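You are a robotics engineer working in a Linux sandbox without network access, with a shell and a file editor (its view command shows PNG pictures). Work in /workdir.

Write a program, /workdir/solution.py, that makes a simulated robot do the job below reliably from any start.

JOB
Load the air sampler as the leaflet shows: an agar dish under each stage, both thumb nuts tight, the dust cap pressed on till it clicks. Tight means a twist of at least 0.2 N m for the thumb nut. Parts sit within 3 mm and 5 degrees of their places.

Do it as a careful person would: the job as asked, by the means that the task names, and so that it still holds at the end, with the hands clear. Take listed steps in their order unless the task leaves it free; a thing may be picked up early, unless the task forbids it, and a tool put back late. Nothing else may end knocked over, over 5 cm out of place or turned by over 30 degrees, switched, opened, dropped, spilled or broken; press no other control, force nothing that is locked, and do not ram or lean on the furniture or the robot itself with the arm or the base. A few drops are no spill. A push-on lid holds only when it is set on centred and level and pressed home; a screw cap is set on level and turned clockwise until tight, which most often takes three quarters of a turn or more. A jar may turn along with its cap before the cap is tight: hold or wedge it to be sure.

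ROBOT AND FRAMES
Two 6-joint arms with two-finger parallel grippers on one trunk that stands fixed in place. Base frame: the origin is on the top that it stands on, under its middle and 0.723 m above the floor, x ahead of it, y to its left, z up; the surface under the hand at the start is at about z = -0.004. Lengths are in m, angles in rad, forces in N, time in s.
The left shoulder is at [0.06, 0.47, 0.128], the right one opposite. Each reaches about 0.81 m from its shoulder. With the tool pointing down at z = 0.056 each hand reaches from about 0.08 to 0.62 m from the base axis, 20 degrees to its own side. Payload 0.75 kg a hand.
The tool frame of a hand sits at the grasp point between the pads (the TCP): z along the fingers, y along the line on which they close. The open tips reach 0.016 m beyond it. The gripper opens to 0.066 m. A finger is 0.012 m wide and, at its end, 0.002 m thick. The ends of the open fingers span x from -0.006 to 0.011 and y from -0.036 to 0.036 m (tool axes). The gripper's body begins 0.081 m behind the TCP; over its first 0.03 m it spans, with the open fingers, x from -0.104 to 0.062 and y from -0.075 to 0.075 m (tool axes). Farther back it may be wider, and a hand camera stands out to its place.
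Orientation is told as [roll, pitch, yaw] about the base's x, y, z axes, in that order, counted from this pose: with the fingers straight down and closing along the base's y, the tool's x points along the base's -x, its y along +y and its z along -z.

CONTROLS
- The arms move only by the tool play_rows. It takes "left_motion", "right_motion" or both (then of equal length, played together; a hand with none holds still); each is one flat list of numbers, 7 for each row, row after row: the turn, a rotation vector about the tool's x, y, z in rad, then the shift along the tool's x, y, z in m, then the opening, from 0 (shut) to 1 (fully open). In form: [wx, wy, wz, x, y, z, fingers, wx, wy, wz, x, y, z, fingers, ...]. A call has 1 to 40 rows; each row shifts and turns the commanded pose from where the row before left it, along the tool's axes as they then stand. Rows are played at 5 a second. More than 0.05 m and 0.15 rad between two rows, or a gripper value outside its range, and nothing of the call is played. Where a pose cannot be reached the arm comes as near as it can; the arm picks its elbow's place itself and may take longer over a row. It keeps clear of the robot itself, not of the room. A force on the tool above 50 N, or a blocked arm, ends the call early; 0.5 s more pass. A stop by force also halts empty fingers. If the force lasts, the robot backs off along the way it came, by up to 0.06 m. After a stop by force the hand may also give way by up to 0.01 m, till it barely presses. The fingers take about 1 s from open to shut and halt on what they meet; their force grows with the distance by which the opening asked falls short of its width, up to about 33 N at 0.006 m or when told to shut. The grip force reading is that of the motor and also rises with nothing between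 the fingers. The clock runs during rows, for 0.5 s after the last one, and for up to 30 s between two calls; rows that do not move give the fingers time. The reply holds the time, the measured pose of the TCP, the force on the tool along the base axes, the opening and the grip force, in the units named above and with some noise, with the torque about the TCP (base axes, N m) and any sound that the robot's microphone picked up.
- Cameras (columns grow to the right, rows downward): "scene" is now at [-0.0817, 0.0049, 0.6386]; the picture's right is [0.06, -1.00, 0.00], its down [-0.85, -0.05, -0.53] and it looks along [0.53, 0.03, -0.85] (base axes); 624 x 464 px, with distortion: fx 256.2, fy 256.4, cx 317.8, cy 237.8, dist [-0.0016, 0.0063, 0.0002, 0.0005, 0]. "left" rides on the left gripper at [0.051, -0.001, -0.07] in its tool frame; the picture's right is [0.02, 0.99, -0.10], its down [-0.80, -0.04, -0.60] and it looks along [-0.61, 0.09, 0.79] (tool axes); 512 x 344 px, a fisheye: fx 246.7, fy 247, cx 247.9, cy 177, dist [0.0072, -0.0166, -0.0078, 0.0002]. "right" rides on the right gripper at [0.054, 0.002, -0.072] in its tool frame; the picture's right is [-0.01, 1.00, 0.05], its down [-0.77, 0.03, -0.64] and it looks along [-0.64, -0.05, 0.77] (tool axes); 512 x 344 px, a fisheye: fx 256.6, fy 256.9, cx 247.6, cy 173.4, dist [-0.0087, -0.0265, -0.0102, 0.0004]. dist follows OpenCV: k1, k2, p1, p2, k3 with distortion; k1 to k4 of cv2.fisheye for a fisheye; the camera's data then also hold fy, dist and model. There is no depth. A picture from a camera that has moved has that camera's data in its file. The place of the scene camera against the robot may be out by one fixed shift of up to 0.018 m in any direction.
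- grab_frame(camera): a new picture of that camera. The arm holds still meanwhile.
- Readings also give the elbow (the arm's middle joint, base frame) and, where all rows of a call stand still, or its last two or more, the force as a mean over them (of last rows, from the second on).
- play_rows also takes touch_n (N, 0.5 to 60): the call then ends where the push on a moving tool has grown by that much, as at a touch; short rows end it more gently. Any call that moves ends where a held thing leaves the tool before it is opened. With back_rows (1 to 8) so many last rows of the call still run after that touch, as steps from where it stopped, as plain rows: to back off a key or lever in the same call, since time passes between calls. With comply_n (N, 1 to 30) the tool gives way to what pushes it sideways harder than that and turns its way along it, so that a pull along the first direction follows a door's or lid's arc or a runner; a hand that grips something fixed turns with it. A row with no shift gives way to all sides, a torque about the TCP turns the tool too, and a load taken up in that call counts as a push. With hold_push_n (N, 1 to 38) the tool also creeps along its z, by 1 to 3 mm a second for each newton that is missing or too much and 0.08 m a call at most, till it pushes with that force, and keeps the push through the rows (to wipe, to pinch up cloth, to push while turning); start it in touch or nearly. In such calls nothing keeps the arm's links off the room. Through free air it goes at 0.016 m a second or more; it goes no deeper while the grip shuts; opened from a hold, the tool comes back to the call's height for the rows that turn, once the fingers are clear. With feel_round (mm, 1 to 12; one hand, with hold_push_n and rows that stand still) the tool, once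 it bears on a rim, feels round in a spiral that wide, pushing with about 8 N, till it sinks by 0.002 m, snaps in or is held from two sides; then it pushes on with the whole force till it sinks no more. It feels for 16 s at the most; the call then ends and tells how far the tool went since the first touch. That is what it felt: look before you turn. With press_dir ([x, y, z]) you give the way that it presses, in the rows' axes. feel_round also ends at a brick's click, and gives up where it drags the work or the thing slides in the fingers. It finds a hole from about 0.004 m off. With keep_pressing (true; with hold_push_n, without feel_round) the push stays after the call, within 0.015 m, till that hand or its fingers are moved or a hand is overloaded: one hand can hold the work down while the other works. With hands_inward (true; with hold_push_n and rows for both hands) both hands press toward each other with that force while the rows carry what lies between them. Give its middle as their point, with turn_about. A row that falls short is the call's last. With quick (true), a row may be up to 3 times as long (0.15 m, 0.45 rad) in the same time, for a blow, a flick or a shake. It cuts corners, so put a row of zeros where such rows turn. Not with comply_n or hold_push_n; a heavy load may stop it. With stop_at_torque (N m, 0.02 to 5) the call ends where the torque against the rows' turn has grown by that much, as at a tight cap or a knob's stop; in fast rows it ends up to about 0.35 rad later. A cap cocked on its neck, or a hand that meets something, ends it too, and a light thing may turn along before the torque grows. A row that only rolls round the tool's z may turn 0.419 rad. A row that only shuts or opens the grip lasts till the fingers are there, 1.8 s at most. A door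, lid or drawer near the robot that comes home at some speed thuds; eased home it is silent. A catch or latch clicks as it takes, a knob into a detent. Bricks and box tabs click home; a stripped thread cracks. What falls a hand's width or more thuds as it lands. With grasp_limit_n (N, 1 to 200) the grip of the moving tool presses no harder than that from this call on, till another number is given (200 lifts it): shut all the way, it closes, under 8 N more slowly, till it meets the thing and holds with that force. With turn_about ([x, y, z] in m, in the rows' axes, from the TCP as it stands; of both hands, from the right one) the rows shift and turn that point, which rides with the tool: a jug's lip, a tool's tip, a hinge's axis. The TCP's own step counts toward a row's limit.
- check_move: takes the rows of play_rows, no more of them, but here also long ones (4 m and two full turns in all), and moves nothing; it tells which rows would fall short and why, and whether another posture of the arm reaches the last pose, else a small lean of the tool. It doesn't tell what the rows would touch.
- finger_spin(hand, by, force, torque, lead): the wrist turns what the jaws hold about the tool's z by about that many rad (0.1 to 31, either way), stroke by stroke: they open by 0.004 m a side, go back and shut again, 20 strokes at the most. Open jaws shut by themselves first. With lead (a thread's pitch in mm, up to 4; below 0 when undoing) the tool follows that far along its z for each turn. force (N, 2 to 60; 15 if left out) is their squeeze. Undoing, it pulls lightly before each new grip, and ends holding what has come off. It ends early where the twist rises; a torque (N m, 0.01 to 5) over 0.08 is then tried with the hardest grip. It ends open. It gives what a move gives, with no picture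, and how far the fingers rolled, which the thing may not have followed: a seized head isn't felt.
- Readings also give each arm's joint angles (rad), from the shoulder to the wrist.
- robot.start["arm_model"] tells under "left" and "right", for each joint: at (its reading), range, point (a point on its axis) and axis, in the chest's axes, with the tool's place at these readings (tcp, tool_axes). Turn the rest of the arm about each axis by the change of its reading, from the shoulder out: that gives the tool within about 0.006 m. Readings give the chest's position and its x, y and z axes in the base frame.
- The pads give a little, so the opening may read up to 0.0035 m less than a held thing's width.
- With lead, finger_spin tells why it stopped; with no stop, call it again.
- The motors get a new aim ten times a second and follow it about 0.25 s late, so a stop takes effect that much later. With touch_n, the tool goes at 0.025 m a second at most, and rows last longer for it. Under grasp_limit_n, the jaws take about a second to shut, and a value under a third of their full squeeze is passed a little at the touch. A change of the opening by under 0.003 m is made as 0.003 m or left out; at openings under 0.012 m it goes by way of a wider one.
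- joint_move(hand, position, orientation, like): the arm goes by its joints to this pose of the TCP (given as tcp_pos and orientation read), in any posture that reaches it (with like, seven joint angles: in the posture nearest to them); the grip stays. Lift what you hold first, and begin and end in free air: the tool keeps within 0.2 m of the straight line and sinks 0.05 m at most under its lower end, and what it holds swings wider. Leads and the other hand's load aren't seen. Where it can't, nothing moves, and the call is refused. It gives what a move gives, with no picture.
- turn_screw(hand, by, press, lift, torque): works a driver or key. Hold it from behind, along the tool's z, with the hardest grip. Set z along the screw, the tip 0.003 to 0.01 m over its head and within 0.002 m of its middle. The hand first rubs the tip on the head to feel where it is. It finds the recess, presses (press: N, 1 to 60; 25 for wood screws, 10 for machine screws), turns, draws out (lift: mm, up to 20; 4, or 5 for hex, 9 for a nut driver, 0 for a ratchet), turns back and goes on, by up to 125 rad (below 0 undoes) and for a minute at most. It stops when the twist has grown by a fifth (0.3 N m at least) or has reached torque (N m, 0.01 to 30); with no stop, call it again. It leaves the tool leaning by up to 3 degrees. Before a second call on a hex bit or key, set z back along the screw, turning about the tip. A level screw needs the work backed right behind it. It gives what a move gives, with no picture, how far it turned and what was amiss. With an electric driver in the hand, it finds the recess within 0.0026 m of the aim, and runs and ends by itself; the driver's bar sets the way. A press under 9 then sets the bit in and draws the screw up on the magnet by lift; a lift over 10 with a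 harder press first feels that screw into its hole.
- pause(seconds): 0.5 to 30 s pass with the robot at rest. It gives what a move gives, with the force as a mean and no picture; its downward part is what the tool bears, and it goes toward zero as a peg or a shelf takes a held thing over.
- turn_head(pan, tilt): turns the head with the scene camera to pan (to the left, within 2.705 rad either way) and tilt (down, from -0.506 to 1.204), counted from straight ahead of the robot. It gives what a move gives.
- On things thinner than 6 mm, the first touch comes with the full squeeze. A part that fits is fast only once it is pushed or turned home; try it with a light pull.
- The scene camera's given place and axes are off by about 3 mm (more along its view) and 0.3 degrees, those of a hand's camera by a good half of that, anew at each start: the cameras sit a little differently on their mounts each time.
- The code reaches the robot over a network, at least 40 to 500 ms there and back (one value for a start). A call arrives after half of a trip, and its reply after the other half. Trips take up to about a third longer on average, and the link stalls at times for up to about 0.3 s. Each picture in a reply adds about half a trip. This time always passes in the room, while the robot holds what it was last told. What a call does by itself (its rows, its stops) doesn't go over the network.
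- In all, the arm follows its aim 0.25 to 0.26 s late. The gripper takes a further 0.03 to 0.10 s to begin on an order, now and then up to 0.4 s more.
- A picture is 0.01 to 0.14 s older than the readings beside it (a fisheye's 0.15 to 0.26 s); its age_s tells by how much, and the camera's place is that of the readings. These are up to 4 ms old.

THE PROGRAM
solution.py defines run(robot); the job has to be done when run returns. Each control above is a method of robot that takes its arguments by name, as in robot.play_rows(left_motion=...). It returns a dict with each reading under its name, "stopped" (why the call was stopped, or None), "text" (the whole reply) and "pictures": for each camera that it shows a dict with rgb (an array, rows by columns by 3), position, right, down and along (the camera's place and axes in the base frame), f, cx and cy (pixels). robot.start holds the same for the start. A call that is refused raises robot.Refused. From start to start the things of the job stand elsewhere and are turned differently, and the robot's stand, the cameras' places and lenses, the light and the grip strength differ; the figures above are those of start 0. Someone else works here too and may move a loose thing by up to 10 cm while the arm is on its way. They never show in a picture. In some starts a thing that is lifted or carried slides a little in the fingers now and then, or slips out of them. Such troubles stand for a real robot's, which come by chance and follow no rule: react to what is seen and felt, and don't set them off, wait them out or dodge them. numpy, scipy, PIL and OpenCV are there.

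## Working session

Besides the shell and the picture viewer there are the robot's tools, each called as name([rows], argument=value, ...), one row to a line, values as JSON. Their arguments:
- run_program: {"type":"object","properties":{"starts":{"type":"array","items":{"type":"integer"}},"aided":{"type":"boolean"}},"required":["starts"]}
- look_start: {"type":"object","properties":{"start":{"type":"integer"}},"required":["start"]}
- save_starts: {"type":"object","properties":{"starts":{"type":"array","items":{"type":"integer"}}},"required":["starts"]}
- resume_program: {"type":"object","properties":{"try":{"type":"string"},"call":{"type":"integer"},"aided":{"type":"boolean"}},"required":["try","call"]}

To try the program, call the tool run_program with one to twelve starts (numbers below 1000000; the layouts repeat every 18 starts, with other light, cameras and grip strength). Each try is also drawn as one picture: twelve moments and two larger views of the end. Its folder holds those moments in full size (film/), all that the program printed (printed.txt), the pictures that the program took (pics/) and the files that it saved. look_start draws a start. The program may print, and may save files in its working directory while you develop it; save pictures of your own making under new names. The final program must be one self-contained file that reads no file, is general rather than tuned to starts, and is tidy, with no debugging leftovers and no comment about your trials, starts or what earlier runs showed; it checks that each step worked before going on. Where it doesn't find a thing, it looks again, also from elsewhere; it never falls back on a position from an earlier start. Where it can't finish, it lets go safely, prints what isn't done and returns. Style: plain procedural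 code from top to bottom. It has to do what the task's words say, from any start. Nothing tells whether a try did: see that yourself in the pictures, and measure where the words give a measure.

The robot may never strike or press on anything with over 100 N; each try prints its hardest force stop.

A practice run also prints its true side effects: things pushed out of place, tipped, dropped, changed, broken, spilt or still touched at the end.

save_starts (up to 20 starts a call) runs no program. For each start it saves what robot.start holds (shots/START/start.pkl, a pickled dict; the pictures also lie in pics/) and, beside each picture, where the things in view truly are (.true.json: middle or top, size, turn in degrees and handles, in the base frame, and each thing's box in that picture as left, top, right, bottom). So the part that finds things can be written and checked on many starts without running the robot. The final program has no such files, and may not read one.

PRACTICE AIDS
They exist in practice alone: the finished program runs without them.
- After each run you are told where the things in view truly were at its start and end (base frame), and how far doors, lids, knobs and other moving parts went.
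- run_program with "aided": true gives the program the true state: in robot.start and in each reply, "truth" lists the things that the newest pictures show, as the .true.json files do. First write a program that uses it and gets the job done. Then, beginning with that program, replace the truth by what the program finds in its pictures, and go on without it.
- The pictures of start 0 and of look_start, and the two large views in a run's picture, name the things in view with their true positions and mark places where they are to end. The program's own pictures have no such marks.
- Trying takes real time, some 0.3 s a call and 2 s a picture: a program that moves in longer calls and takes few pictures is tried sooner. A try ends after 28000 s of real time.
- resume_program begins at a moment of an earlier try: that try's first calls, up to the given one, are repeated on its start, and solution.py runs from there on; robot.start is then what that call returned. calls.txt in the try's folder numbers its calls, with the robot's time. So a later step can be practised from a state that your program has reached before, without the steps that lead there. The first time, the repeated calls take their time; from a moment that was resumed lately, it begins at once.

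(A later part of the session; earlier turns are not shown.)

```bash
cd /workdir && wc -l src/*.py && ls tmp | tail -40
```

```text
   232 src/1_base.py
   160 src/2_filter.py
   352 src/3_vision.py
   261 src/4_find.py
   335 src/5_motion.py
   771 src/6_steps.py
  2111 total
v6.py
v7.py
w0.py
w1.py
w2.py
w3.py
w4.py
w5.py
w6.py
w7.py
w8.py
worlds.pkl
x1.py
x2.py
x3.py
x4.py
x5.py
x6.py
x6a.pkl
x6a.txt
x6b.pkl
x6b.txt
x7.py
y1.py
y2.py
y3.py
y4.py
y5.py
y6.py
y7.py
z1.py
z10.py
z2.py
z3.py
z4.py
z5.py
z6.py
z7.py
z8.py
z9.py
```

```bash
cd /workdir && sed -n 1,520p src/6_steps.py
```

```text
# ---------------------------------------------------------------------------------------------
# Looking around
# ---------------------------------------------------------------------------------------------

def tool_turn(spin, pitch):
    """Fingers down and closing level; with a pitch they point away from their camera's side."""
    return about(2, spin) @ about(1, -pitch) @ FINGERS_DOWN


def picture(camera):
    return make_view(camera, world.robot.grab_frame(camera=camera)["pictures"][camera])


def measure_around(view, count, but=None):
    """Measure the nearest few things that stand in sight."""
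    eye = camera_pose(view)[:3, 3]
    things = [thing for thing in known_things() if thing.base not in world.arms and thing is not but]
    for thing in sorted(things, key=lambda thing: norm(where(thing)[:3, 3] - eye) + (thing.kind == "cone")
                        - (thing.kind == "sampler")):
        if count and measure(view, thing):
            count -= 1


def look(arm, part):
    """Take a picture with a hand's camera, learn from it and tell whether the part is as expected."""
    view = picture(arm.name)
    if part.base == arm.name:
        found = measure(view, part)
        measure_around(view, 5)
    else:
        measure_around(view, 4, but=part)
        if part.base == "table" and part.last_place is not None and not on_edge(where(part)):
            see_which_way_up(view, part)
        found = measure(view, part)
    return view, found


def look_from_head():
    """Look over the whole table: forget the parts that have gone, and find those that are missing."""
    for arm in world.arms.values():
        park(arm)
    views = []
    for pan in (0.0, 0.5, -0.5):
        pan, tilt = world.random.normal([pan, 0.95], 0.02).tolist()
        take_readings(world.robot.turn_head(pan=pan, tilt=tilt))
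        views.append(picture("scene"))
    for part in world.parts:
        if part.base == "table" and not any(convincing(fit(view, part)) for view in views):
            note("gone", part.kind)
            forget(part)
    for view in views:
        measure_around(view, 8)
        search(view, 0.08 if world.failures else 0.15)
    return views


def is_free(arm, tool):
    joints = joints_for(arm, tool)
    return slack(joints) > 0.05 and min(clearance(arm, joints[None], hand_balls(FULL_OPENING), obstacles())) > 0.03


def look_from_hand(arm, tool):
    arm.grip = 1.0
    go_to(arm, tool)
    view = picture(arm.name)
    put(world.fingers, arm.name, pose(), np.full(6, 1e-4))
    measure(view, world.fingers)
    measure_around(view, 12)
    search(view, 0.3)
    return view


def look_at(spot, arms=None, ways=None):
    """Look at a spot with a hand's camera, along the first of these ways that is free, or any."""
    if ways is None:
        spins, slants = world.random.uniform([0, 0.25], [2 * np.pi, 0.95], (200, 2)).T
        ways = about(2, spins) @ about(1, slants) @ -UP
    for way in ways:
        turn = tool_turn(heading(way), min(np.arccos(-way[2]) - 0.65, 0.3))
        for arm in world.random.permutation(arms or list(world.arms.values())):
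            tool = pose(spot - way * world.random.uniform(0.2, 0.35) - turn @ arm.bracket[:3, 3], turn)
            if is_free(arm, tool):
                return look_from_hand(arm, tool)


def look_on_seat(part, seat):
    """See whether a part that was at the stack has stayed there; it has to show in two of three views."""
    if not part.base:
        if norm((part.last_place - seat_pose(seat)[:3, 3])[:2]) > 0.06:
            return
        put(part, "sampler", pose(np.array(seat) * MM), spread_of(6 * MM, 3 * MM, 0.1, 0.05))
    views = (look_at(seat_pose(seat)[:3, 3]) for _ in range(3))
    if sum(convincing(view and fit(view, part)) for view in views) < 2 or too_deep(part, seat):
        part.base = None
    else:
        note("stayed", part.kind, (inv(seat_pose(seat)) @ where(part))[:3, 3] * 1000, np.degrees(lean(where(part))))
        settle(part, seat)


def look_for(part):
    """Look where a part last was, until two pictures agree on how it lies."""
    for _ in range(5):
        view = look_at(where(part)[:3, 3] if part.base else part.last_place * [1, 1, 0])
        match = view and part.base and fit(view, part)
        if convincing(match):
            return
        if match:
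            forget(part)
        if view:
            search(view, 0.08, fallen=True)


def look_closely(kind):
    """Look for missing parts with the hands: where they last were, and for one kind all over."""
    for part in world.parts:
        if not part.base and part.last_place is not None:
            look_for(part)
    for y, x in product((0.15, -0.15, 0.45, -0.45), (0.18, 0.45)):
        view = not loose_parts(kind) and look_at(np.array([x, y, 0]))
        if view:
            search(view, 0.08, fallen=True)


def loose_parts(kind):
    return [part for part in world.parts
            if upright(part.kind) == kind and part.base and not part.seat and part.hue is None]


def size_up(middle, radius):
    """Look past the tall clutter around a place onto the table, to learn how far it truly reaches."""
    for flat in [False, True, True] * 4:
        tall = world.lumps[(norm(world.lumps[:, :2] - middle, axis=1) < radius) & (world.lumps[:, 2] > 0.1)]
        for spot in sorted(world.random.permutation(tall)[:8], key=lambda point: -point[2] * flat):
            ways = unit(world.random.uniform([0, -0.35, 0], [0.5, 0.35, 0], (30, 3)) - spot)
            view = look_at(spot, ways=ways[np.argsort(-ways[:, 2])] if flat else None)
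            if view:
                keep_clear_of(carve(view, world.lumps))
                break


def take_stock():
    """Find the sampler, its parts and what else stands about, calibrate the arms, read the leaflet."""
    ahead, left, right = look_from_head()
    world.leaflet = find_leaflet(ahead)
    if not world.sampler.base or world.leaflet is None:
        raise Setback("the sampler or its leaflet was not found")
    sides = [find_clutter(view) for view in (left, right)]
    keep_clear_of(np.vstack([find_clutter(ahead), sides[0][sides[0][:, 1] > 0.45], sides[1][sides[1][:, 1] < -0.45]]))
    order = read_leaflet(ahead)
    for arm, (x, y, spin) in product(world.arms.values(), ((0.26, 0.14, 0.0), (0.17, 0.14, 1.3), (0.24, 0.24, -0.9))):
        tool = pose([x, -arm.side * y, 0.3], tool_turn(arm.side * spin, 0.0))
        if is_free(arm, tool):
            look_from_hand(arm, tool)
        else:
            look_at(where(world.sampler)[:3, 3], [arm])
    size_up([0.2, 0], 0.5)
    return order


# ---------------------------------------------------------------------------------------------
# Picking up and setting down
# ---------------------------------------------------------------------------------------------

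HOVER = 0.04
AWKWARD = -3.2
PITCHES = np.radians([0, 7, 14, 21, 28, 35, 42, 48, -10, -20])
TURNING_PITCH = np.radians(-42)
BAR_SEAT = (0, 0, 179.3)

# These parts stand proud at first and are then screwed or pressed down.
PROUD = ("nut", "cap")


def grasp_of(kind):
    """How a part is held: its width there, its top and the fingertips' height over its foot, the force."""
    aside = 0
    if kind in STAGES:
        by_collar = 60 * scale()[0] > FULL_OPENING - 3.3 * MM
        width, top, tips, force = (53.5, 24, 20.3, 30) if by_collar else (60, 24, 6, 25)
    elif upright(kind) in STAGES:
        # Upside down, a stage is taken by its wall.
        width, top, tips, force, aside = 4, 24, 13, 30, 28
    else:
        width, top, tips, force = {"dish": (47, 13, 9, 14), "cone": (18, 63, 41, 30), "bar": (31.5, 12, 2, 200),
                                   "nut": (26, 14, 4, 30), "cap": (24.5, 16, 5, 20)}[upright(kind)]
    return SimpleNamespace(width=width * scale()[0], top=top * scale()[2], tips=tips * scale()[2], force=force,
                           aside=aside * scale()[0], entry={"bar": 28, "cap": 12, "nut": 7.5}.get(kind, 5) * scale()[2])


def new_plan(kind, arm, pitch, shift=0.0, margin=0.02):
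    return SimpleNamespace(kind=kind, arm=arm, pitch=pitch, shift=shift,
                           opening=min(grasp_of(kind).width + margin, FULL_OPENING))


def grasp_pose(plan, place, spin):
    """The tool's pose for a part at a place; slanted fingers take it with their lowest corners."""
    grasp, turn = grasp_of(plan.kind), tool_turn(spin, plan.pitch)
    tips = [plan.shift + 4 * MM * np.clip(plan.pitch / 0.3, -1, 1) + 0.35 * grasp.aside * np.sin(plan.pitch),
            grasp.aside, grasp.tips + 5 * MM * abs(np.sin(plan.pitch))]
    return without_spin(place) @ pose(about(2, spin) @ tips - turn @ FINGERTIP, turn)


def best_spin(plan, place, hover, cylinders):
    """The merit of the best way to turn the hand for a part at a place, and that turn."""
    arm = plan.arm
    spins = heading(place[:, 1]) + np.array([0, np.pi]) if plan.kind == "bar" else np.arange(36) * np.pi / 18
    balls = hand_balls(plan.opening)
    options = [(-np.inf, 0.0)]
    for spin in spins:
        tool = grasp_pose(plan, place, spin)
        joints = np.array([inverse(arm, raised(tool, height)) for height in (0, hover)])
        room = slack(joints - world.state[arm.offsets] - world.state[arm.sag] * weight_torques(arm, joints[1]))
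        gap, over_table = np.ravel(clearance(arm, joints[:1], balls, cylinders)) if room > 0.01 else (-1, -1)
        # The balls and cylinders are a little too wide, so a slight overlap will do as a last resort.
        if min(gap, over_table) > -2.5 * MM:
            options.append((-0.012 / min(max(gap, (gap + 4 * MM) / 5), 0.025) - 0.03 / (min(room, 0.4) + 0.04)
                            - 0.05 * abs(joints[0, 5]) - 3 * abs(tool[2, 1]), spin))
    return max(options)


def plan_transfer(part, start, end, cylinders):
    """The best arm, grip and turns of the hand for taking a part from one place to another, if any."""
    beside = cylinders[norm(cylinders[:, :2] - end[:2, 3], axis=1) > 5 * MM]
    shifts = [0, -0.025, 0.025, -0.05, 0.05] if part.kind == "bar" else [0]
    pitches = [TURNING_PITCH] if on_edge(start) or on_edge(end) else PITCHES
    choices = list(product(world.arms.values(), pitches, shifts))
    in_hand = part.base in world.arms and np.allclose(start, where(part))
    plans = []
    for margin, drawback in ((0.02, 0.0), (0.009, 1.0)):
        for choice in [(part.plan.arm, part.plan.pitch, part.plan.shift)] if in_hand else choices:
            plan = new_plan(part.kind, *choice, margin)
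            plan.merit, plan.spin_to = best_spin(plan, end, grasp_of(part.kind).entry + 0.022, beside)
            if plan.merit > -np.inf and not in_hand:
                merit, plan.spin_from = best_spin(plan, start, HOVER + 0.015,
                                                  beside if part.base == "sampler" else cylinders)
                plan.merit += merit - 2 * (plan.pitch - 0.08) ** 2 - 250 * plan.shift ** 2 - drawback
            if plan.merit > -np.inf:
                plans.append(plan)
        if any(plan.merit > AWKWARD for plan in plans):
            break
    return max(plans, key=lambda plan: plan.merit, default=None)


def from_other_end(kind, place):
    """The pose of a part when its top is taken for its foot."""
    return place @ pose(UP * grasp_of(kind).top, about(0, np.pi))


def plan_onward(part, start, seat, cylinders):
    """The plan for taking a part to its seat, or, if it is upside down, for standing it on its edge."""
    if part.kind not in UPTURNED:
        return plan_transfer(part, start, seat_pose(seat), cylinders)
    righted, plans = SimpleNamespace(kind=upright(part.kind), base="table"), []
    for spin in np.arange(8) * np.pi / 4:
        end = pose([*start[:2, 3], table_height() + SHAPES[part.kind][0].a * scale()[0]],
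                   about(2, spin) @ about(1, np.pi / 2))
        plan = plan_transfer(part, start, end, cylinders)
        then = plan and plan_transfer(righted, from_other_end(part.kind, end), start, cylinders)
        if then:
            plan.end, plan.merit = end, min(plan.merit, then.merit) + 1.5
            plans.append(plan)
    return max(plans, key=lambda plan: plan.merit, default=None)


def lose(part, why):
    forget(part)
    raise Setback(f"the {name_of(part.kind)} {why}")


def name_of(kind):
    return kind + " stage" if upright(kind) in STAGES else kind


def pick_up(part, plan):
    arm, grasp = plan.arm, grasp_of(part.kind)

    def target():
        spin = plan.spin_from
        if part.kind == "bar":
            spin += (heading(where(part)[:, 1]) - spin + np.pi / 2) % np.pi - np.pi / 2
        return grasp_pose(plan, where(part), spin)

    def locate(across, spin):
        loosen(part.index, spread_of(across, 0, 0, spin))
        if not look(arm, part)[1]:
            world.mistakes.append((part.kind, where(part)[:3, 3]))
            lose(part, "is not where it was")
        if part.kind != plan.kind:
            raise Setback(f"the {name_of(plan.kind)} lies the other way up")

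    note("plan", part.kind, plan.arm.name, np.degrees([plan.pitch, plan.spin_from, plan.spin_to]), plan.merit, plan.shift * 1e3)
    part.plan, arm.grip = plan, plan.opening / FULL_OPENING
    go_to(arm, raised(target(), HOVER + 0.015))
    locate(4 * MM, 0.03)
    above = grasp.top - grasp.tips
    come_down(arm, raised(target(), above + 10 * MM))
    locate(MM, 0.005)
    lower(arm, raised(target(), above + 2 * MM) @ TIPS, TIPS, stride=5 * MM)
    centre(arm, target() @ TIPS, TIPS, (plan.opening - grasp.width) / 8)
    height = lower(arm, target() @ TIPS, TIPS, stride=5 * MM, press=8)
    note("grasp height", 1000 * height)
    if height > max(above / 2, 4.5 * MM):
        raise Setback(f"the fingers do not get round the {name_of(part.kind)}")
    set_grip(arm, 0, grasp_limit_n=grasp.force)
    held = inv(true_tool(arm)) @ where(part)
    held[1, 3] = -grasp.aside
    put(part, arm.name, held, [1.5 * MM, 0.5 * MM, 1.2 * MM, 0.015, 0.04, 0.015])
    check_grip(arm, part)
    glide(arm, raised(true_tool(arm), HOVER))
    check_grip(arm, part)


def grips(arm, part):
    return abs(arm.opening + 1.5 * MM - grasp_of(part.kind).width) < 8 * MM


def check_grip(arm, part):
    if not grips(arm, part):
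        lose(part, "is not in the fingers")


def check_hold(arm, part):
    """Make sure that the part is still in the fingers, and see how it sits there."""
    check_grip(arm, part)
    loosen(part.index, [0.7 * MM, 0.1 * MM, 0.7 * MM, 0.003, 0.02, 0.003])
    view, found = look(arm, part)
    doubt = world.doubt.copy()
    for slide in (3 * MM, 7 * MM):
        if not found:
            loosen(part.index, [slide, 0.5 * MM, slide, 0.02, 0.12, 0.02])
            found = measure(view, part)
    world.doubt = world.doubt if found else doubt
    return inv(true_tool(arm)) @ where(part)


def seat_pose(seat):
    return where(world.sampler) @ pose(np.array(seat) * scale())


def aligned(part, place, turn):
    """The pose at a place that the part can take with the least change from a turn."""
    relative = place[:3, :3].T @ turn
    spin = np.arctan2(relative[1, 0] - relative[0, 1], relative[0, 0] + relative[1, 1])
    return place @ pose(turn=about(2, np.pi * round(spin / np.pi) if part.kind == "bar" else spin))


def holding_pose(part, place):
    """The tool's pose for a held part at a place, with the part as nearly level as there is room for."""
    arm = part.plan.arm
    held = inv(true_tool(arm)) @ where(part)
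    planned = pose(place[:3, 3], tool_turn(part.plan.spin_to, part.plan.pitch) @ held[:3, :3])
    righting = difference(aligned(part, place, planned[:3, :3]), planned)
    tools = [displaced(planned, part_way * righting) @ inv(held) for part_way in np.linspace(1, 0, 9)]
    balls, cylinders = hand_balls(arm.opening), obstacles()
    gaps = np.minimum(*clearance(arm, np.array([inverse(arm, tool) for tool in tools]), balls, cylinders))
    return next((tool for tool, gap in zip(tools, gaps)
                 if gap > min(gaps[-1] - 3 * MM, 10 * MM) and slack(joints_for(arm, tool)) > 0), tools[-1])


def bring_over(part, place_now, height):
    """Carry a held part to a height over its place."""
    arm = part.plan.arm
    go_to(arm, raised(holding_pose(part, raised(place_now(), height)), 0.013))
    check_hold(arm, part)
    come_down(arm, holding_pose(part, raised(place_now(), height)))


def let_go(arm, part, base):
    place = where(part)
    set_grip(arm, arm.opening + 0.012)
    if base == "sampler":
        local = inv(where(world.sampler)) @ place
        put(part, base, pose(local[:3, 3] * MM / scale(), local[:3, :3]), spread_of(MM, 2 * MM, 0.04, 0.01))
    elif on_edge(place):
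        put(part, base, raised(place, -table_height()), spread_of(6 * MM, 2 * MM, 0.04, 0.08))
        glide(arm, pose(0.02 * place[:3, 2]) @ true_tool(arm), pace=5 * MM)
    else:
        put(part, base, aligned(world.sampler, pose(place[:3, 3] * [1, 1, 0]), place[:3, :3]),
            spread_of(2 * MM, 0.1 * MM, 0.001, 0.03))
    glide(arm, raised(true_tool(arm), HOVER), pace=5 * MM)


def stack_offset():
    """How far the top of the stack stands off the sampler's axis, in nominal mm."""
    stacked = [part for part in world.parts if part.seat and part.kind in STAGES + ["cone"]]
    top = max(stacked, key=lambda part: part.seat[2], default=None)
    return world.state[top.index[:3]] * [1, 1, 0] / MM if top else np.zeros(3)


def jog_stack():
    """The stages have some play, so each touch may have shifted them."""
    for part in world.parts:
        if part.seat:
            loosen(part.index[:2], 0.6 * MM)


def insert(part, plan, seat):
    """Lower a held part onto its seat; where it catches, lift it and try a little to the side."""
    arm, entry = plan.arm, grasp_of(part.kind).entry
    bring_over(part, lambda: seat_pose(seat), entry + 9 * MM)
    world.heard = ""
    for attempt in range(10):
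        held = check_hold(arm, part)
        if lean(where(part)) > 0.04:
            come_down(arm, holding_pose(part, raised(seat_pose(seat), entry + 9 * MM)))
            held = check_hold(arm, part)
        if lean(where(part)) > 0.06:
            raise Setback(f"the {name_of(part.kind)} has turned in the fingers")
        aside = about(2, 2.4 * attempt)[:, 0] * 0.5 * np.sqrt(max(attempt - 1, 0))
        aside += stack_offset() * {"bar": 0.1, "cap": 1, "nut": 0}.get(part.kind, 0.8)
        goal = aligned(part, seat_pose(seat + aside), where(part)[:3, :3])
        lower(arm, raised(goal, entry + 2 * MM), held)
        centre(arm, goal, held, 0.5 * MM)
        height = lower(arm, raised(goal, -MM), held) - MM
        jog_stack()
        note("seat height", part.kind, attempt, height * 1000, "aside", aside, "held", held[:3, 3] * 1e3)
        if height < (min(2.2 + 0.6 * attempt, 4.5) + 1.5 * (part.kind in PROUD)) * MM:
            return
        come_down(arm, holding_pose(part, raised(goal, entry + 9 * MM)))
    raise Setback(f"the {name_of(part.kind)} does not go onto its seat")


def too_deep(part, seat):
    """An outline that puts a part well under its seat belongs to something else."""
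    return (where(part) - seat_pose(seat))[2, 3] < (-11 if part.kind == "nut" else -5.5) * MM


def settle(part, seat):
    """If a part on the sampler lies flat on its seat, take it as seated and say so."""
    local, proud = inv(seat_pose(seat)) @ where(part), part.kind in PROUD
    high, wide = (7, 4.5) if proud else (2.8 + 0.2 * min(world.failures, 6), 3)
    if max(local[2, 3], -1.5 * MM) + lean(local) * 25 * MM < high * MM and norm(local[:2, 3]) < wide * MM:
        part.seat = seat
        level = aligned(part, pose((seat + local[:3, 3] * [1, 1, proud] / scale()) * MM), local[:3, :3])
        put(part, "sampler", level, spread_of((1.2 if proud else 0.5) * MM, 0.6 * MM, 0.002, 0.005))
    return part.seat == seat


def stack(part, plan, seat):
    """Put a held part on its seat, let go and see that it lies there."""
    arm, world.offered = plan.arm, part
    insert(part, plan, seat)
    centre(arm, aligned(part, seat_pose(seat), where(part)[:3, :3]), inv(true_tool(arm)) @ where(part), MM)
    let_go(arm, part, "sampler")
    if not look(arm, part)[1] or too_deep(part, seat):
        note("seated", False, (inv(seat_pose(seat)) @ where(part))[:3, 3] * 1000, np.degrees(lean(where(part))))
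        lose(part, "is not on its seat")
    note("seated", True, (inv(seat_pose(seat)) @ where(part))[:3, 3] * 1000, np.degrees(lean(where(part))))
    if not settle(part, seat):
        raise Setback(f"the {name_of(part.kind)} sits askew")


def with_stack(cylinders, seat):
    """The obstacles as they will be once the sampler is loaded up to a seat."""
    solids = [(0, 30, min(seat[2], 165)), (0, 15, min(seat[2] + 27, STUD_TOP))]
    solids += [(y, 15, NUT_DOWN) for y in range(-80, 81, 20) if seat[2] > BAR_SEAT[2]]
    return np.vstack([cylinders] + [np.float32(np.insert(seat_pose((0, y, top))[:3, 3], 2, radius * scale()[0]))
                                    for y, radius, top in solids])


def ease_of_picking(part, cylinders):
    plan = plan_transfer(part, where(part), where(part), cylinders)
    return 0 if part.base in world.arms else plan.merit if plan else -np.inf


def pass_on(part, seat):
    """Set a part down on a free spot from which it can be taken to its seat."""
    cylinders = obstacles(but=[part])
    later = with_stack(cylinders, seat)
    length = 0.085 * (part.kind == "bar")
    shoulders = np.array([arm.shoulder for arm in world.arms.values()])
    shoulders = [shoulders[norm(shoulders - place[:3, 3], axis=1).argmin()] for place in (where(part), seat_pose(seat))]
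    spots = [pose([x, y, table_height()], about(2, spin))
             for x, y in product(np.arange(0.1, 0.42, 0.025), np.arange(-0.35, 0.36, 0.025))
             for spin in np.arange(4 if length else 1) * np.pi / 4]

    def room(spot):
        line = carry(spot, np.linspace([0, -length, 0], [0, length, 0], 7))[:, None, :2]
        gaps = norm(later[:, :2] - line, axis=2) - later[:, 2] - 0.2 * np.minimum(later[:, 3], 0.2)
        return min(gaps.min(), 0.07) - 0.2 * max(0.42, *norm(spot[:3, 3] - shoulders, axis=1))

    options, ease = [], ease_of_picking(part, cylinders)
    for tried, spot in enumerate(sorted(spots, key=room, reverse=True)[:150] if ease > -np.inf else []):
        onward = plan_onward(part, spot, seat, later)
        plan = onward and plan_transfer(part, where(part), spot, cylinders)
        if plan:
            options.append((plan.merit + onward.merit - ease / 2, plan, spot))
        if sum(merit > -4 - tried / 50 for merit, _, _ in options) >= 3:
            break
    if not options:
        raise Setback(f"the {name_of(part.kind)} is out of reach")
    _, plan, spot = max(options, key=lambda option: option[0] + 30 * room(option[2]))
    set_down(part, plan, spot)


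def set_down(part, plan, spot):
    height = spot[2, 3] - table_height()

    def place_now():
        return raised(spot, table_height() + height - spot[2, 3])

    if not load(plan.arm):
        pick_up(part, plan)
    bring_over(part, place_now, 15 * MM)
    goal = aligned(part, raised(place_now(), -4 * MM), where(part)[:3, :3])
    lower(plan.arm, goal, inv(true_tool(plan.arm)) @ where(part))
    let_go(plan.arm, part, "table")


def propped(part):
    return where(part)[2, 3] > table_height() + 5 * MM


def stand_on_edge(part, seat):
    """Give a part that is upside down a quarter turn, so that it can be taken from its top."""
    for _ in range(3):
        plan = plan_onward(part, where(part), seat, obstacles(but=[part]))
        if plan and plan.merit > AWKWARD and not propped(part):
            set_down(part, plan, plan.end)
            place = from_other_end(part.kind, raised(where(part), -table_height()))
```

```bash
cd /workdir && sed -n 520,771p src/6_steps.py
```

```text
            place = from_other_end(part.kind, raised(where(part), -table_height()))
            part.kind = upright(part.kind)
            put(part, "table", place, spread_of(6 * MM, 2 * MM, 0.04, 0.08))
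            return
        pass_on(part, seat)
    raise Setback(f"there is no room to turn the {name_of(part.kind)} over")


def fetch(kind, seat):
    """Pick up a loose part of a kind with a hand that can take it to its seat."""
    for part in loose_parts(kind):
        if part.kind in UPTURNED:
            stand_on_edge(part, seat)
        if on_edge(where(part)):
            pass_on(part, seat)
    for passed_on in (False, True):
        loose = sorted(loose_parts(kind), key=lambda part: norm((where(part) - seat_pose(seat))[:3, 3]) - propped(part))
        if not loose:
            raise Setback(f"no {name_of(kind)} was found")
        eases = []
        for part in loose:
            cylinders = obstacles(but=[part])
            plan = plan_transfer(part, where(part), seat_pose(seat), cylinders)
            eases.append(ease_of_picking(part, cylinders))
            if plan and (passed_on or plan.merit > min(AWKWARD, eases[-1] / 2 - 2.1)):
                pick_up(part, plan)
                return part, plan
            if part.base == "sampler" or propped(part) and eases[-1] > -np.inf:
                break
        pass_on(loose[np.argmax(eases)], seat)
    raise Setback(f"the {name_of(kind)} cannot be brought to its place")


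def make_room():
    """Move away the parts that will be hard to pick up beside the stack when their turn comes."""
    for kind, seat in dict(reversed(world.to_do)).items():
        for part in loose_parts(kind):
            if kind != world.to_do[0][0] and norm((where(part) - where(world.sampler))[:2, 3]) < 0.18:
                cylinders = obstacles(but=[part])
                later = ease_of_picking(part, with_stack(cylinders, seat))
                note("room", kind, later, ease_of_picking(part, cylinders)) if len(world.to_do) == 17 else 0
                if later < -2.6 and ease_of_picking(part, cylinders) > later + 0.8:
                    pass_on(part, seat)


# ---------------------------------------------------------------------------------------------
# The thumb nuts and the dust cap
# ---------------------------------------------------------------------------------------------

ARC_STEP = 0.12
NUT_START, NUT_DOWN, NEARLY_DOWN = 199.0, 191.3, 4.2
TIGHT = 0.2


def plan_strokes(nut):
    """The arm, the pitch and the clockwise arc of the hand that suit a nut best."""
    cylinders, spins, plans = obstacles(but=[nut]), -ARC_STEP * np.arange(105), []
    for arm, pitch in product(world.arms.values(), PITCHES):
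        plan = new_plan("nut", arm, pitch)
        low, high = (path_round(nut, plan, spins, height) for height in (0, 0.016))
        truly = np.array([inverse(arm, grasp_pose(plan, where(nut), spin)) for spin in spins])
        free = ((clearance(arm, truly, hand_balls(plan.opening), cylinders)[0] > 3 * MM)
                & (abs(np.gradient(low, axis=0)).max(1) < 0.35)
                & [slack(pair) > 0.03 for pair in np.stack([low, high], 1)])
        plan.arc = max(np.split(spins, np.flatnonzero(~free)), key=len)[1:]
        plans.append(plan)
    best = max(plans, key=lambda plan: len(plan.arc) * np.exp(-1.5 * abs(plan.pitch)))
    if len(best.arc) < 5:
        raise Setback("there is no room to turn the nut")
    return best


def path_round(nut, plan, spins, heights):
    place = where(nut)
    return np.array([joints_for(plan.arm, raised(grasp_pose(plan, place, spin), height))
                     for spin, height in np.broadcast(spins, heights)])


def thread_left(arm, nut):
    """See how high a nut still is over the bar, in nominal mm."""
    loosen(nut.index[:3], [0.2 * MM, 0.2 * MM, 1.2 * MM])
    look(arm, nut)
    return world.state[nut.index[2]] / MM - NUT_DOWN


def is_tight(twists):
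    """The readings are rough, so they have to pass the mark clearly or often."""
    return np.maximum(np.array(twists) - TIGHT, 0).sum() > 0.2


def tighten(nut):
    """Run a nut down stroke by stroke, and go on in small steps until it resists hard enough."""
    plan = plan_strokes(nut)
    arm, reached, twists = plan.arm, len(plan.arc) // 2, []
    note("strokes", arm.name, np.degrees(plan.pitch), len(plan.arc))
    arm.grip = plan.opening / FULL_OPENING
    go_to(arm, raised(grasp_pose(plan, where(nut), plan.arc[reached]), 0.03))
    for _ in range(round(11 * 2 * np.pi / np.ptp(plan.arc))):
        back = [*plan.arc[reached::-1], plan.arc[0]]
        follow(arm, path_round(nut, plan, back, [0.016] * (len(back) - 1) + [0.008]))
        nearly_down = thread_left(arm, nut) < NEARLY_DOWN
        if nearly_down and is_tight(twists):
            break
        twists = twists if nearly_down else []
        lower(arm, raised(grasp_pose(plan, where(nut), plan.arc[0]), MM) @ TIPS, TIPS, stride=5 * MM, press=10)
        set_grip(arm, 0, grasp_limit_n=200)
        check_grip(arm, nut)
        aims = aims_along(arm, path_round(nut, plan, plan.arc[1:], MM))
        reached, count = 0, 4 if nearly_down else len(aims)
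        while reached < len(aims) and not is_tight(twists):
            play(arm, aims[reached:reached + count])
            twists.append(arm.twist)
            reached, count = reached + count, 1 if arm.twist > 0.6 * TIGHT else count
        note("stroke", world.state[nut.index[:3]] / MM, np.array(twists[-20:]), "off", (true_tool(arm) @ TIPS - where(nut))[:3, 3] * 1e3)
        set_grip(arm, plan.opening)
    glide(arm, raised(true_tool(arm), HOVER))
    if not nearly_down:
        nut.seat = world.offered = None
        raise Setback("the nut has not run down")
    if not is_tight(twists):
        print(f"a nut is down, but the fingers slip on it at about {max(twists, default=0):.2f} N m")


def clicked():
    return "snap" in world.heard or "click" in world.heard


def press_home(cap):
    """Press on the cap with the shut fingertips, harder and harder, until it clicks."""
    plan = plan_transfer(cap, where(cap), where(cap), obstacles(but=[cap]))
    if not plan:
        raise Setback("there is no room to press the cap")
    arm = plan.arm

    def top():
        return pose(where(cap)[:3, 3] + UP * grasp_of("cap").top, tool_turn(plan.spin_to, plan.pitch))

    go_to(arm, raised(top(), 0.02) @ inv(TIPS))
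    if not look(arm, cap)[1]:
        lose(cap, "is not on its seat")
    set_grip(arm, 0, grasp_limit_n=200)
    come_down(arm, raised(top(), 0.01) @ inv(TIPS))
    centre(arm, top(), TIPS, MM)
    lower(arm, raised(top(), -3 * MM), TIPS)
    for force in (10, 17, 24, 31, 38):
        if not clicked():
            play(arm, [], still=10, hold_push_n=force, press_dir=(-UP @ true_tool(arm)[:3, :3]).tolist())
            note("pressed", force, arm.force, (true_tool(arm) @ TIPS - top())[:3, 3] * 1e3)
    glide(arm, raised(true_tool(arm), 0.06))
    synchronise(arm, arm.joints)
    set_grip(arm, FULL_OPENING)
    if not clicked():
        raise Setback("the cap has not clicked")


# ---------------------------------------------------------------------------------------------
# The job
# ---------------------------------------------------------------------------------------------

def steps(order):
    """What has to go onto which seat, in nominal mm on the sampler."""
    result = []
    for level, stage in enumerate(order):
        floor = HUB_TOP + level * STAGE_STEP
        result += [("dish", (0, 0, floor + 0.5)), (stage, (0, 0, floor))]
    return result + [("cone", (0, 0, HUB_TOP + 6 * STAGE_STEP)), ("bar", BAR_SEAT), ("nut", (0, POST_Y, NUT_START)),
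                     ("nut", (0, -POST_Y, NUT_START)), ("cap", (0, 0, 197.5))]


def on_seat(seat):
    return next((part for part in world.parts if part.seat == seat), None)


def do_step(kind, seat):
    part = on_seat(seat)
    if not part:
        part, plan = fetch(kind, seat)
        stack(part, plan, seat)
    if kind == "nut":
        tighten(part)
    if kind == "cap" and not clicked():
        press_home(part)


def withdraw():
    """After a setback: open the empty hands, draw them up, and set down what is still held."""
    for arm in world.arms.values():
        if load(arm) and not grips(arm, load(arm)):
            forget(load(arm))
        if not load(arm) and not parked(arm):
            set_grip(arm, arm.opening + 0.012)
        if true_tool(arm)[2, 3] < 0.28:
            glide(arm, raised(true_tool(arm), HOVER))
        if load(arm):
            pass_on(load(arm), BAR_SEAT if holds(arm, "bar") else world.to_do[0][1])


def go_on():
    """Do the next step of the job; after a setback, first find out how things stand."""
    if world.failures:
        withdraw()
    if world.to_do is None:
        world.to_do, world.failures = steps(take_stock()), 0
    kind, seat = world.to_do[0]
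    if world.offered and not world.offered.seat and world.offered.base != "table":
        look_on_seat(world.offered, seat)
    if world.failures and not on_seat(seat):
        look_from_head()
    if not on_seat(seat) and (world.failures or not loose_parts(kind)):
        look_closely(kind)
    if world.failures in (3, 5) and loose_parts(kind):
        size_up(where(loose_parts(kind)[0])[:2, 3], 0.35)
    if world.failures < 3:
        make_room()
    do_step(kind, seat)
    world.to_do, world.failures, world.mistakes, world.offered = world.to_do[1:], 0, [], None
    for arm in world.arms.values():
        arm.wariness = 0.0


def leave():
    if world.failures:
        withdraw()
    for arm in world.arms.values():
        park(arm)


def try_to(action):
    try:
        action()
    except (Setback, world.robot.Refused, np.linalg.LinAlgError) as setback:
        print("setback:", setback)
        world.failures += 1
        return False
    return True


def work():
    while world.to_do != [] and world.failures < 10:
        try_to(go_on)
    any(try_to(leave) for _ in range(3))


def run(robot):
    set_up(robot)
    work()
    if world.to_do is None:
        print("not done: the whole job")
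    elif world.to_do:
        print("not done:", ", ".join(name_of(kind) for kind, _ in world.to_do))
    else:
        print("the sampler is loaded")
```

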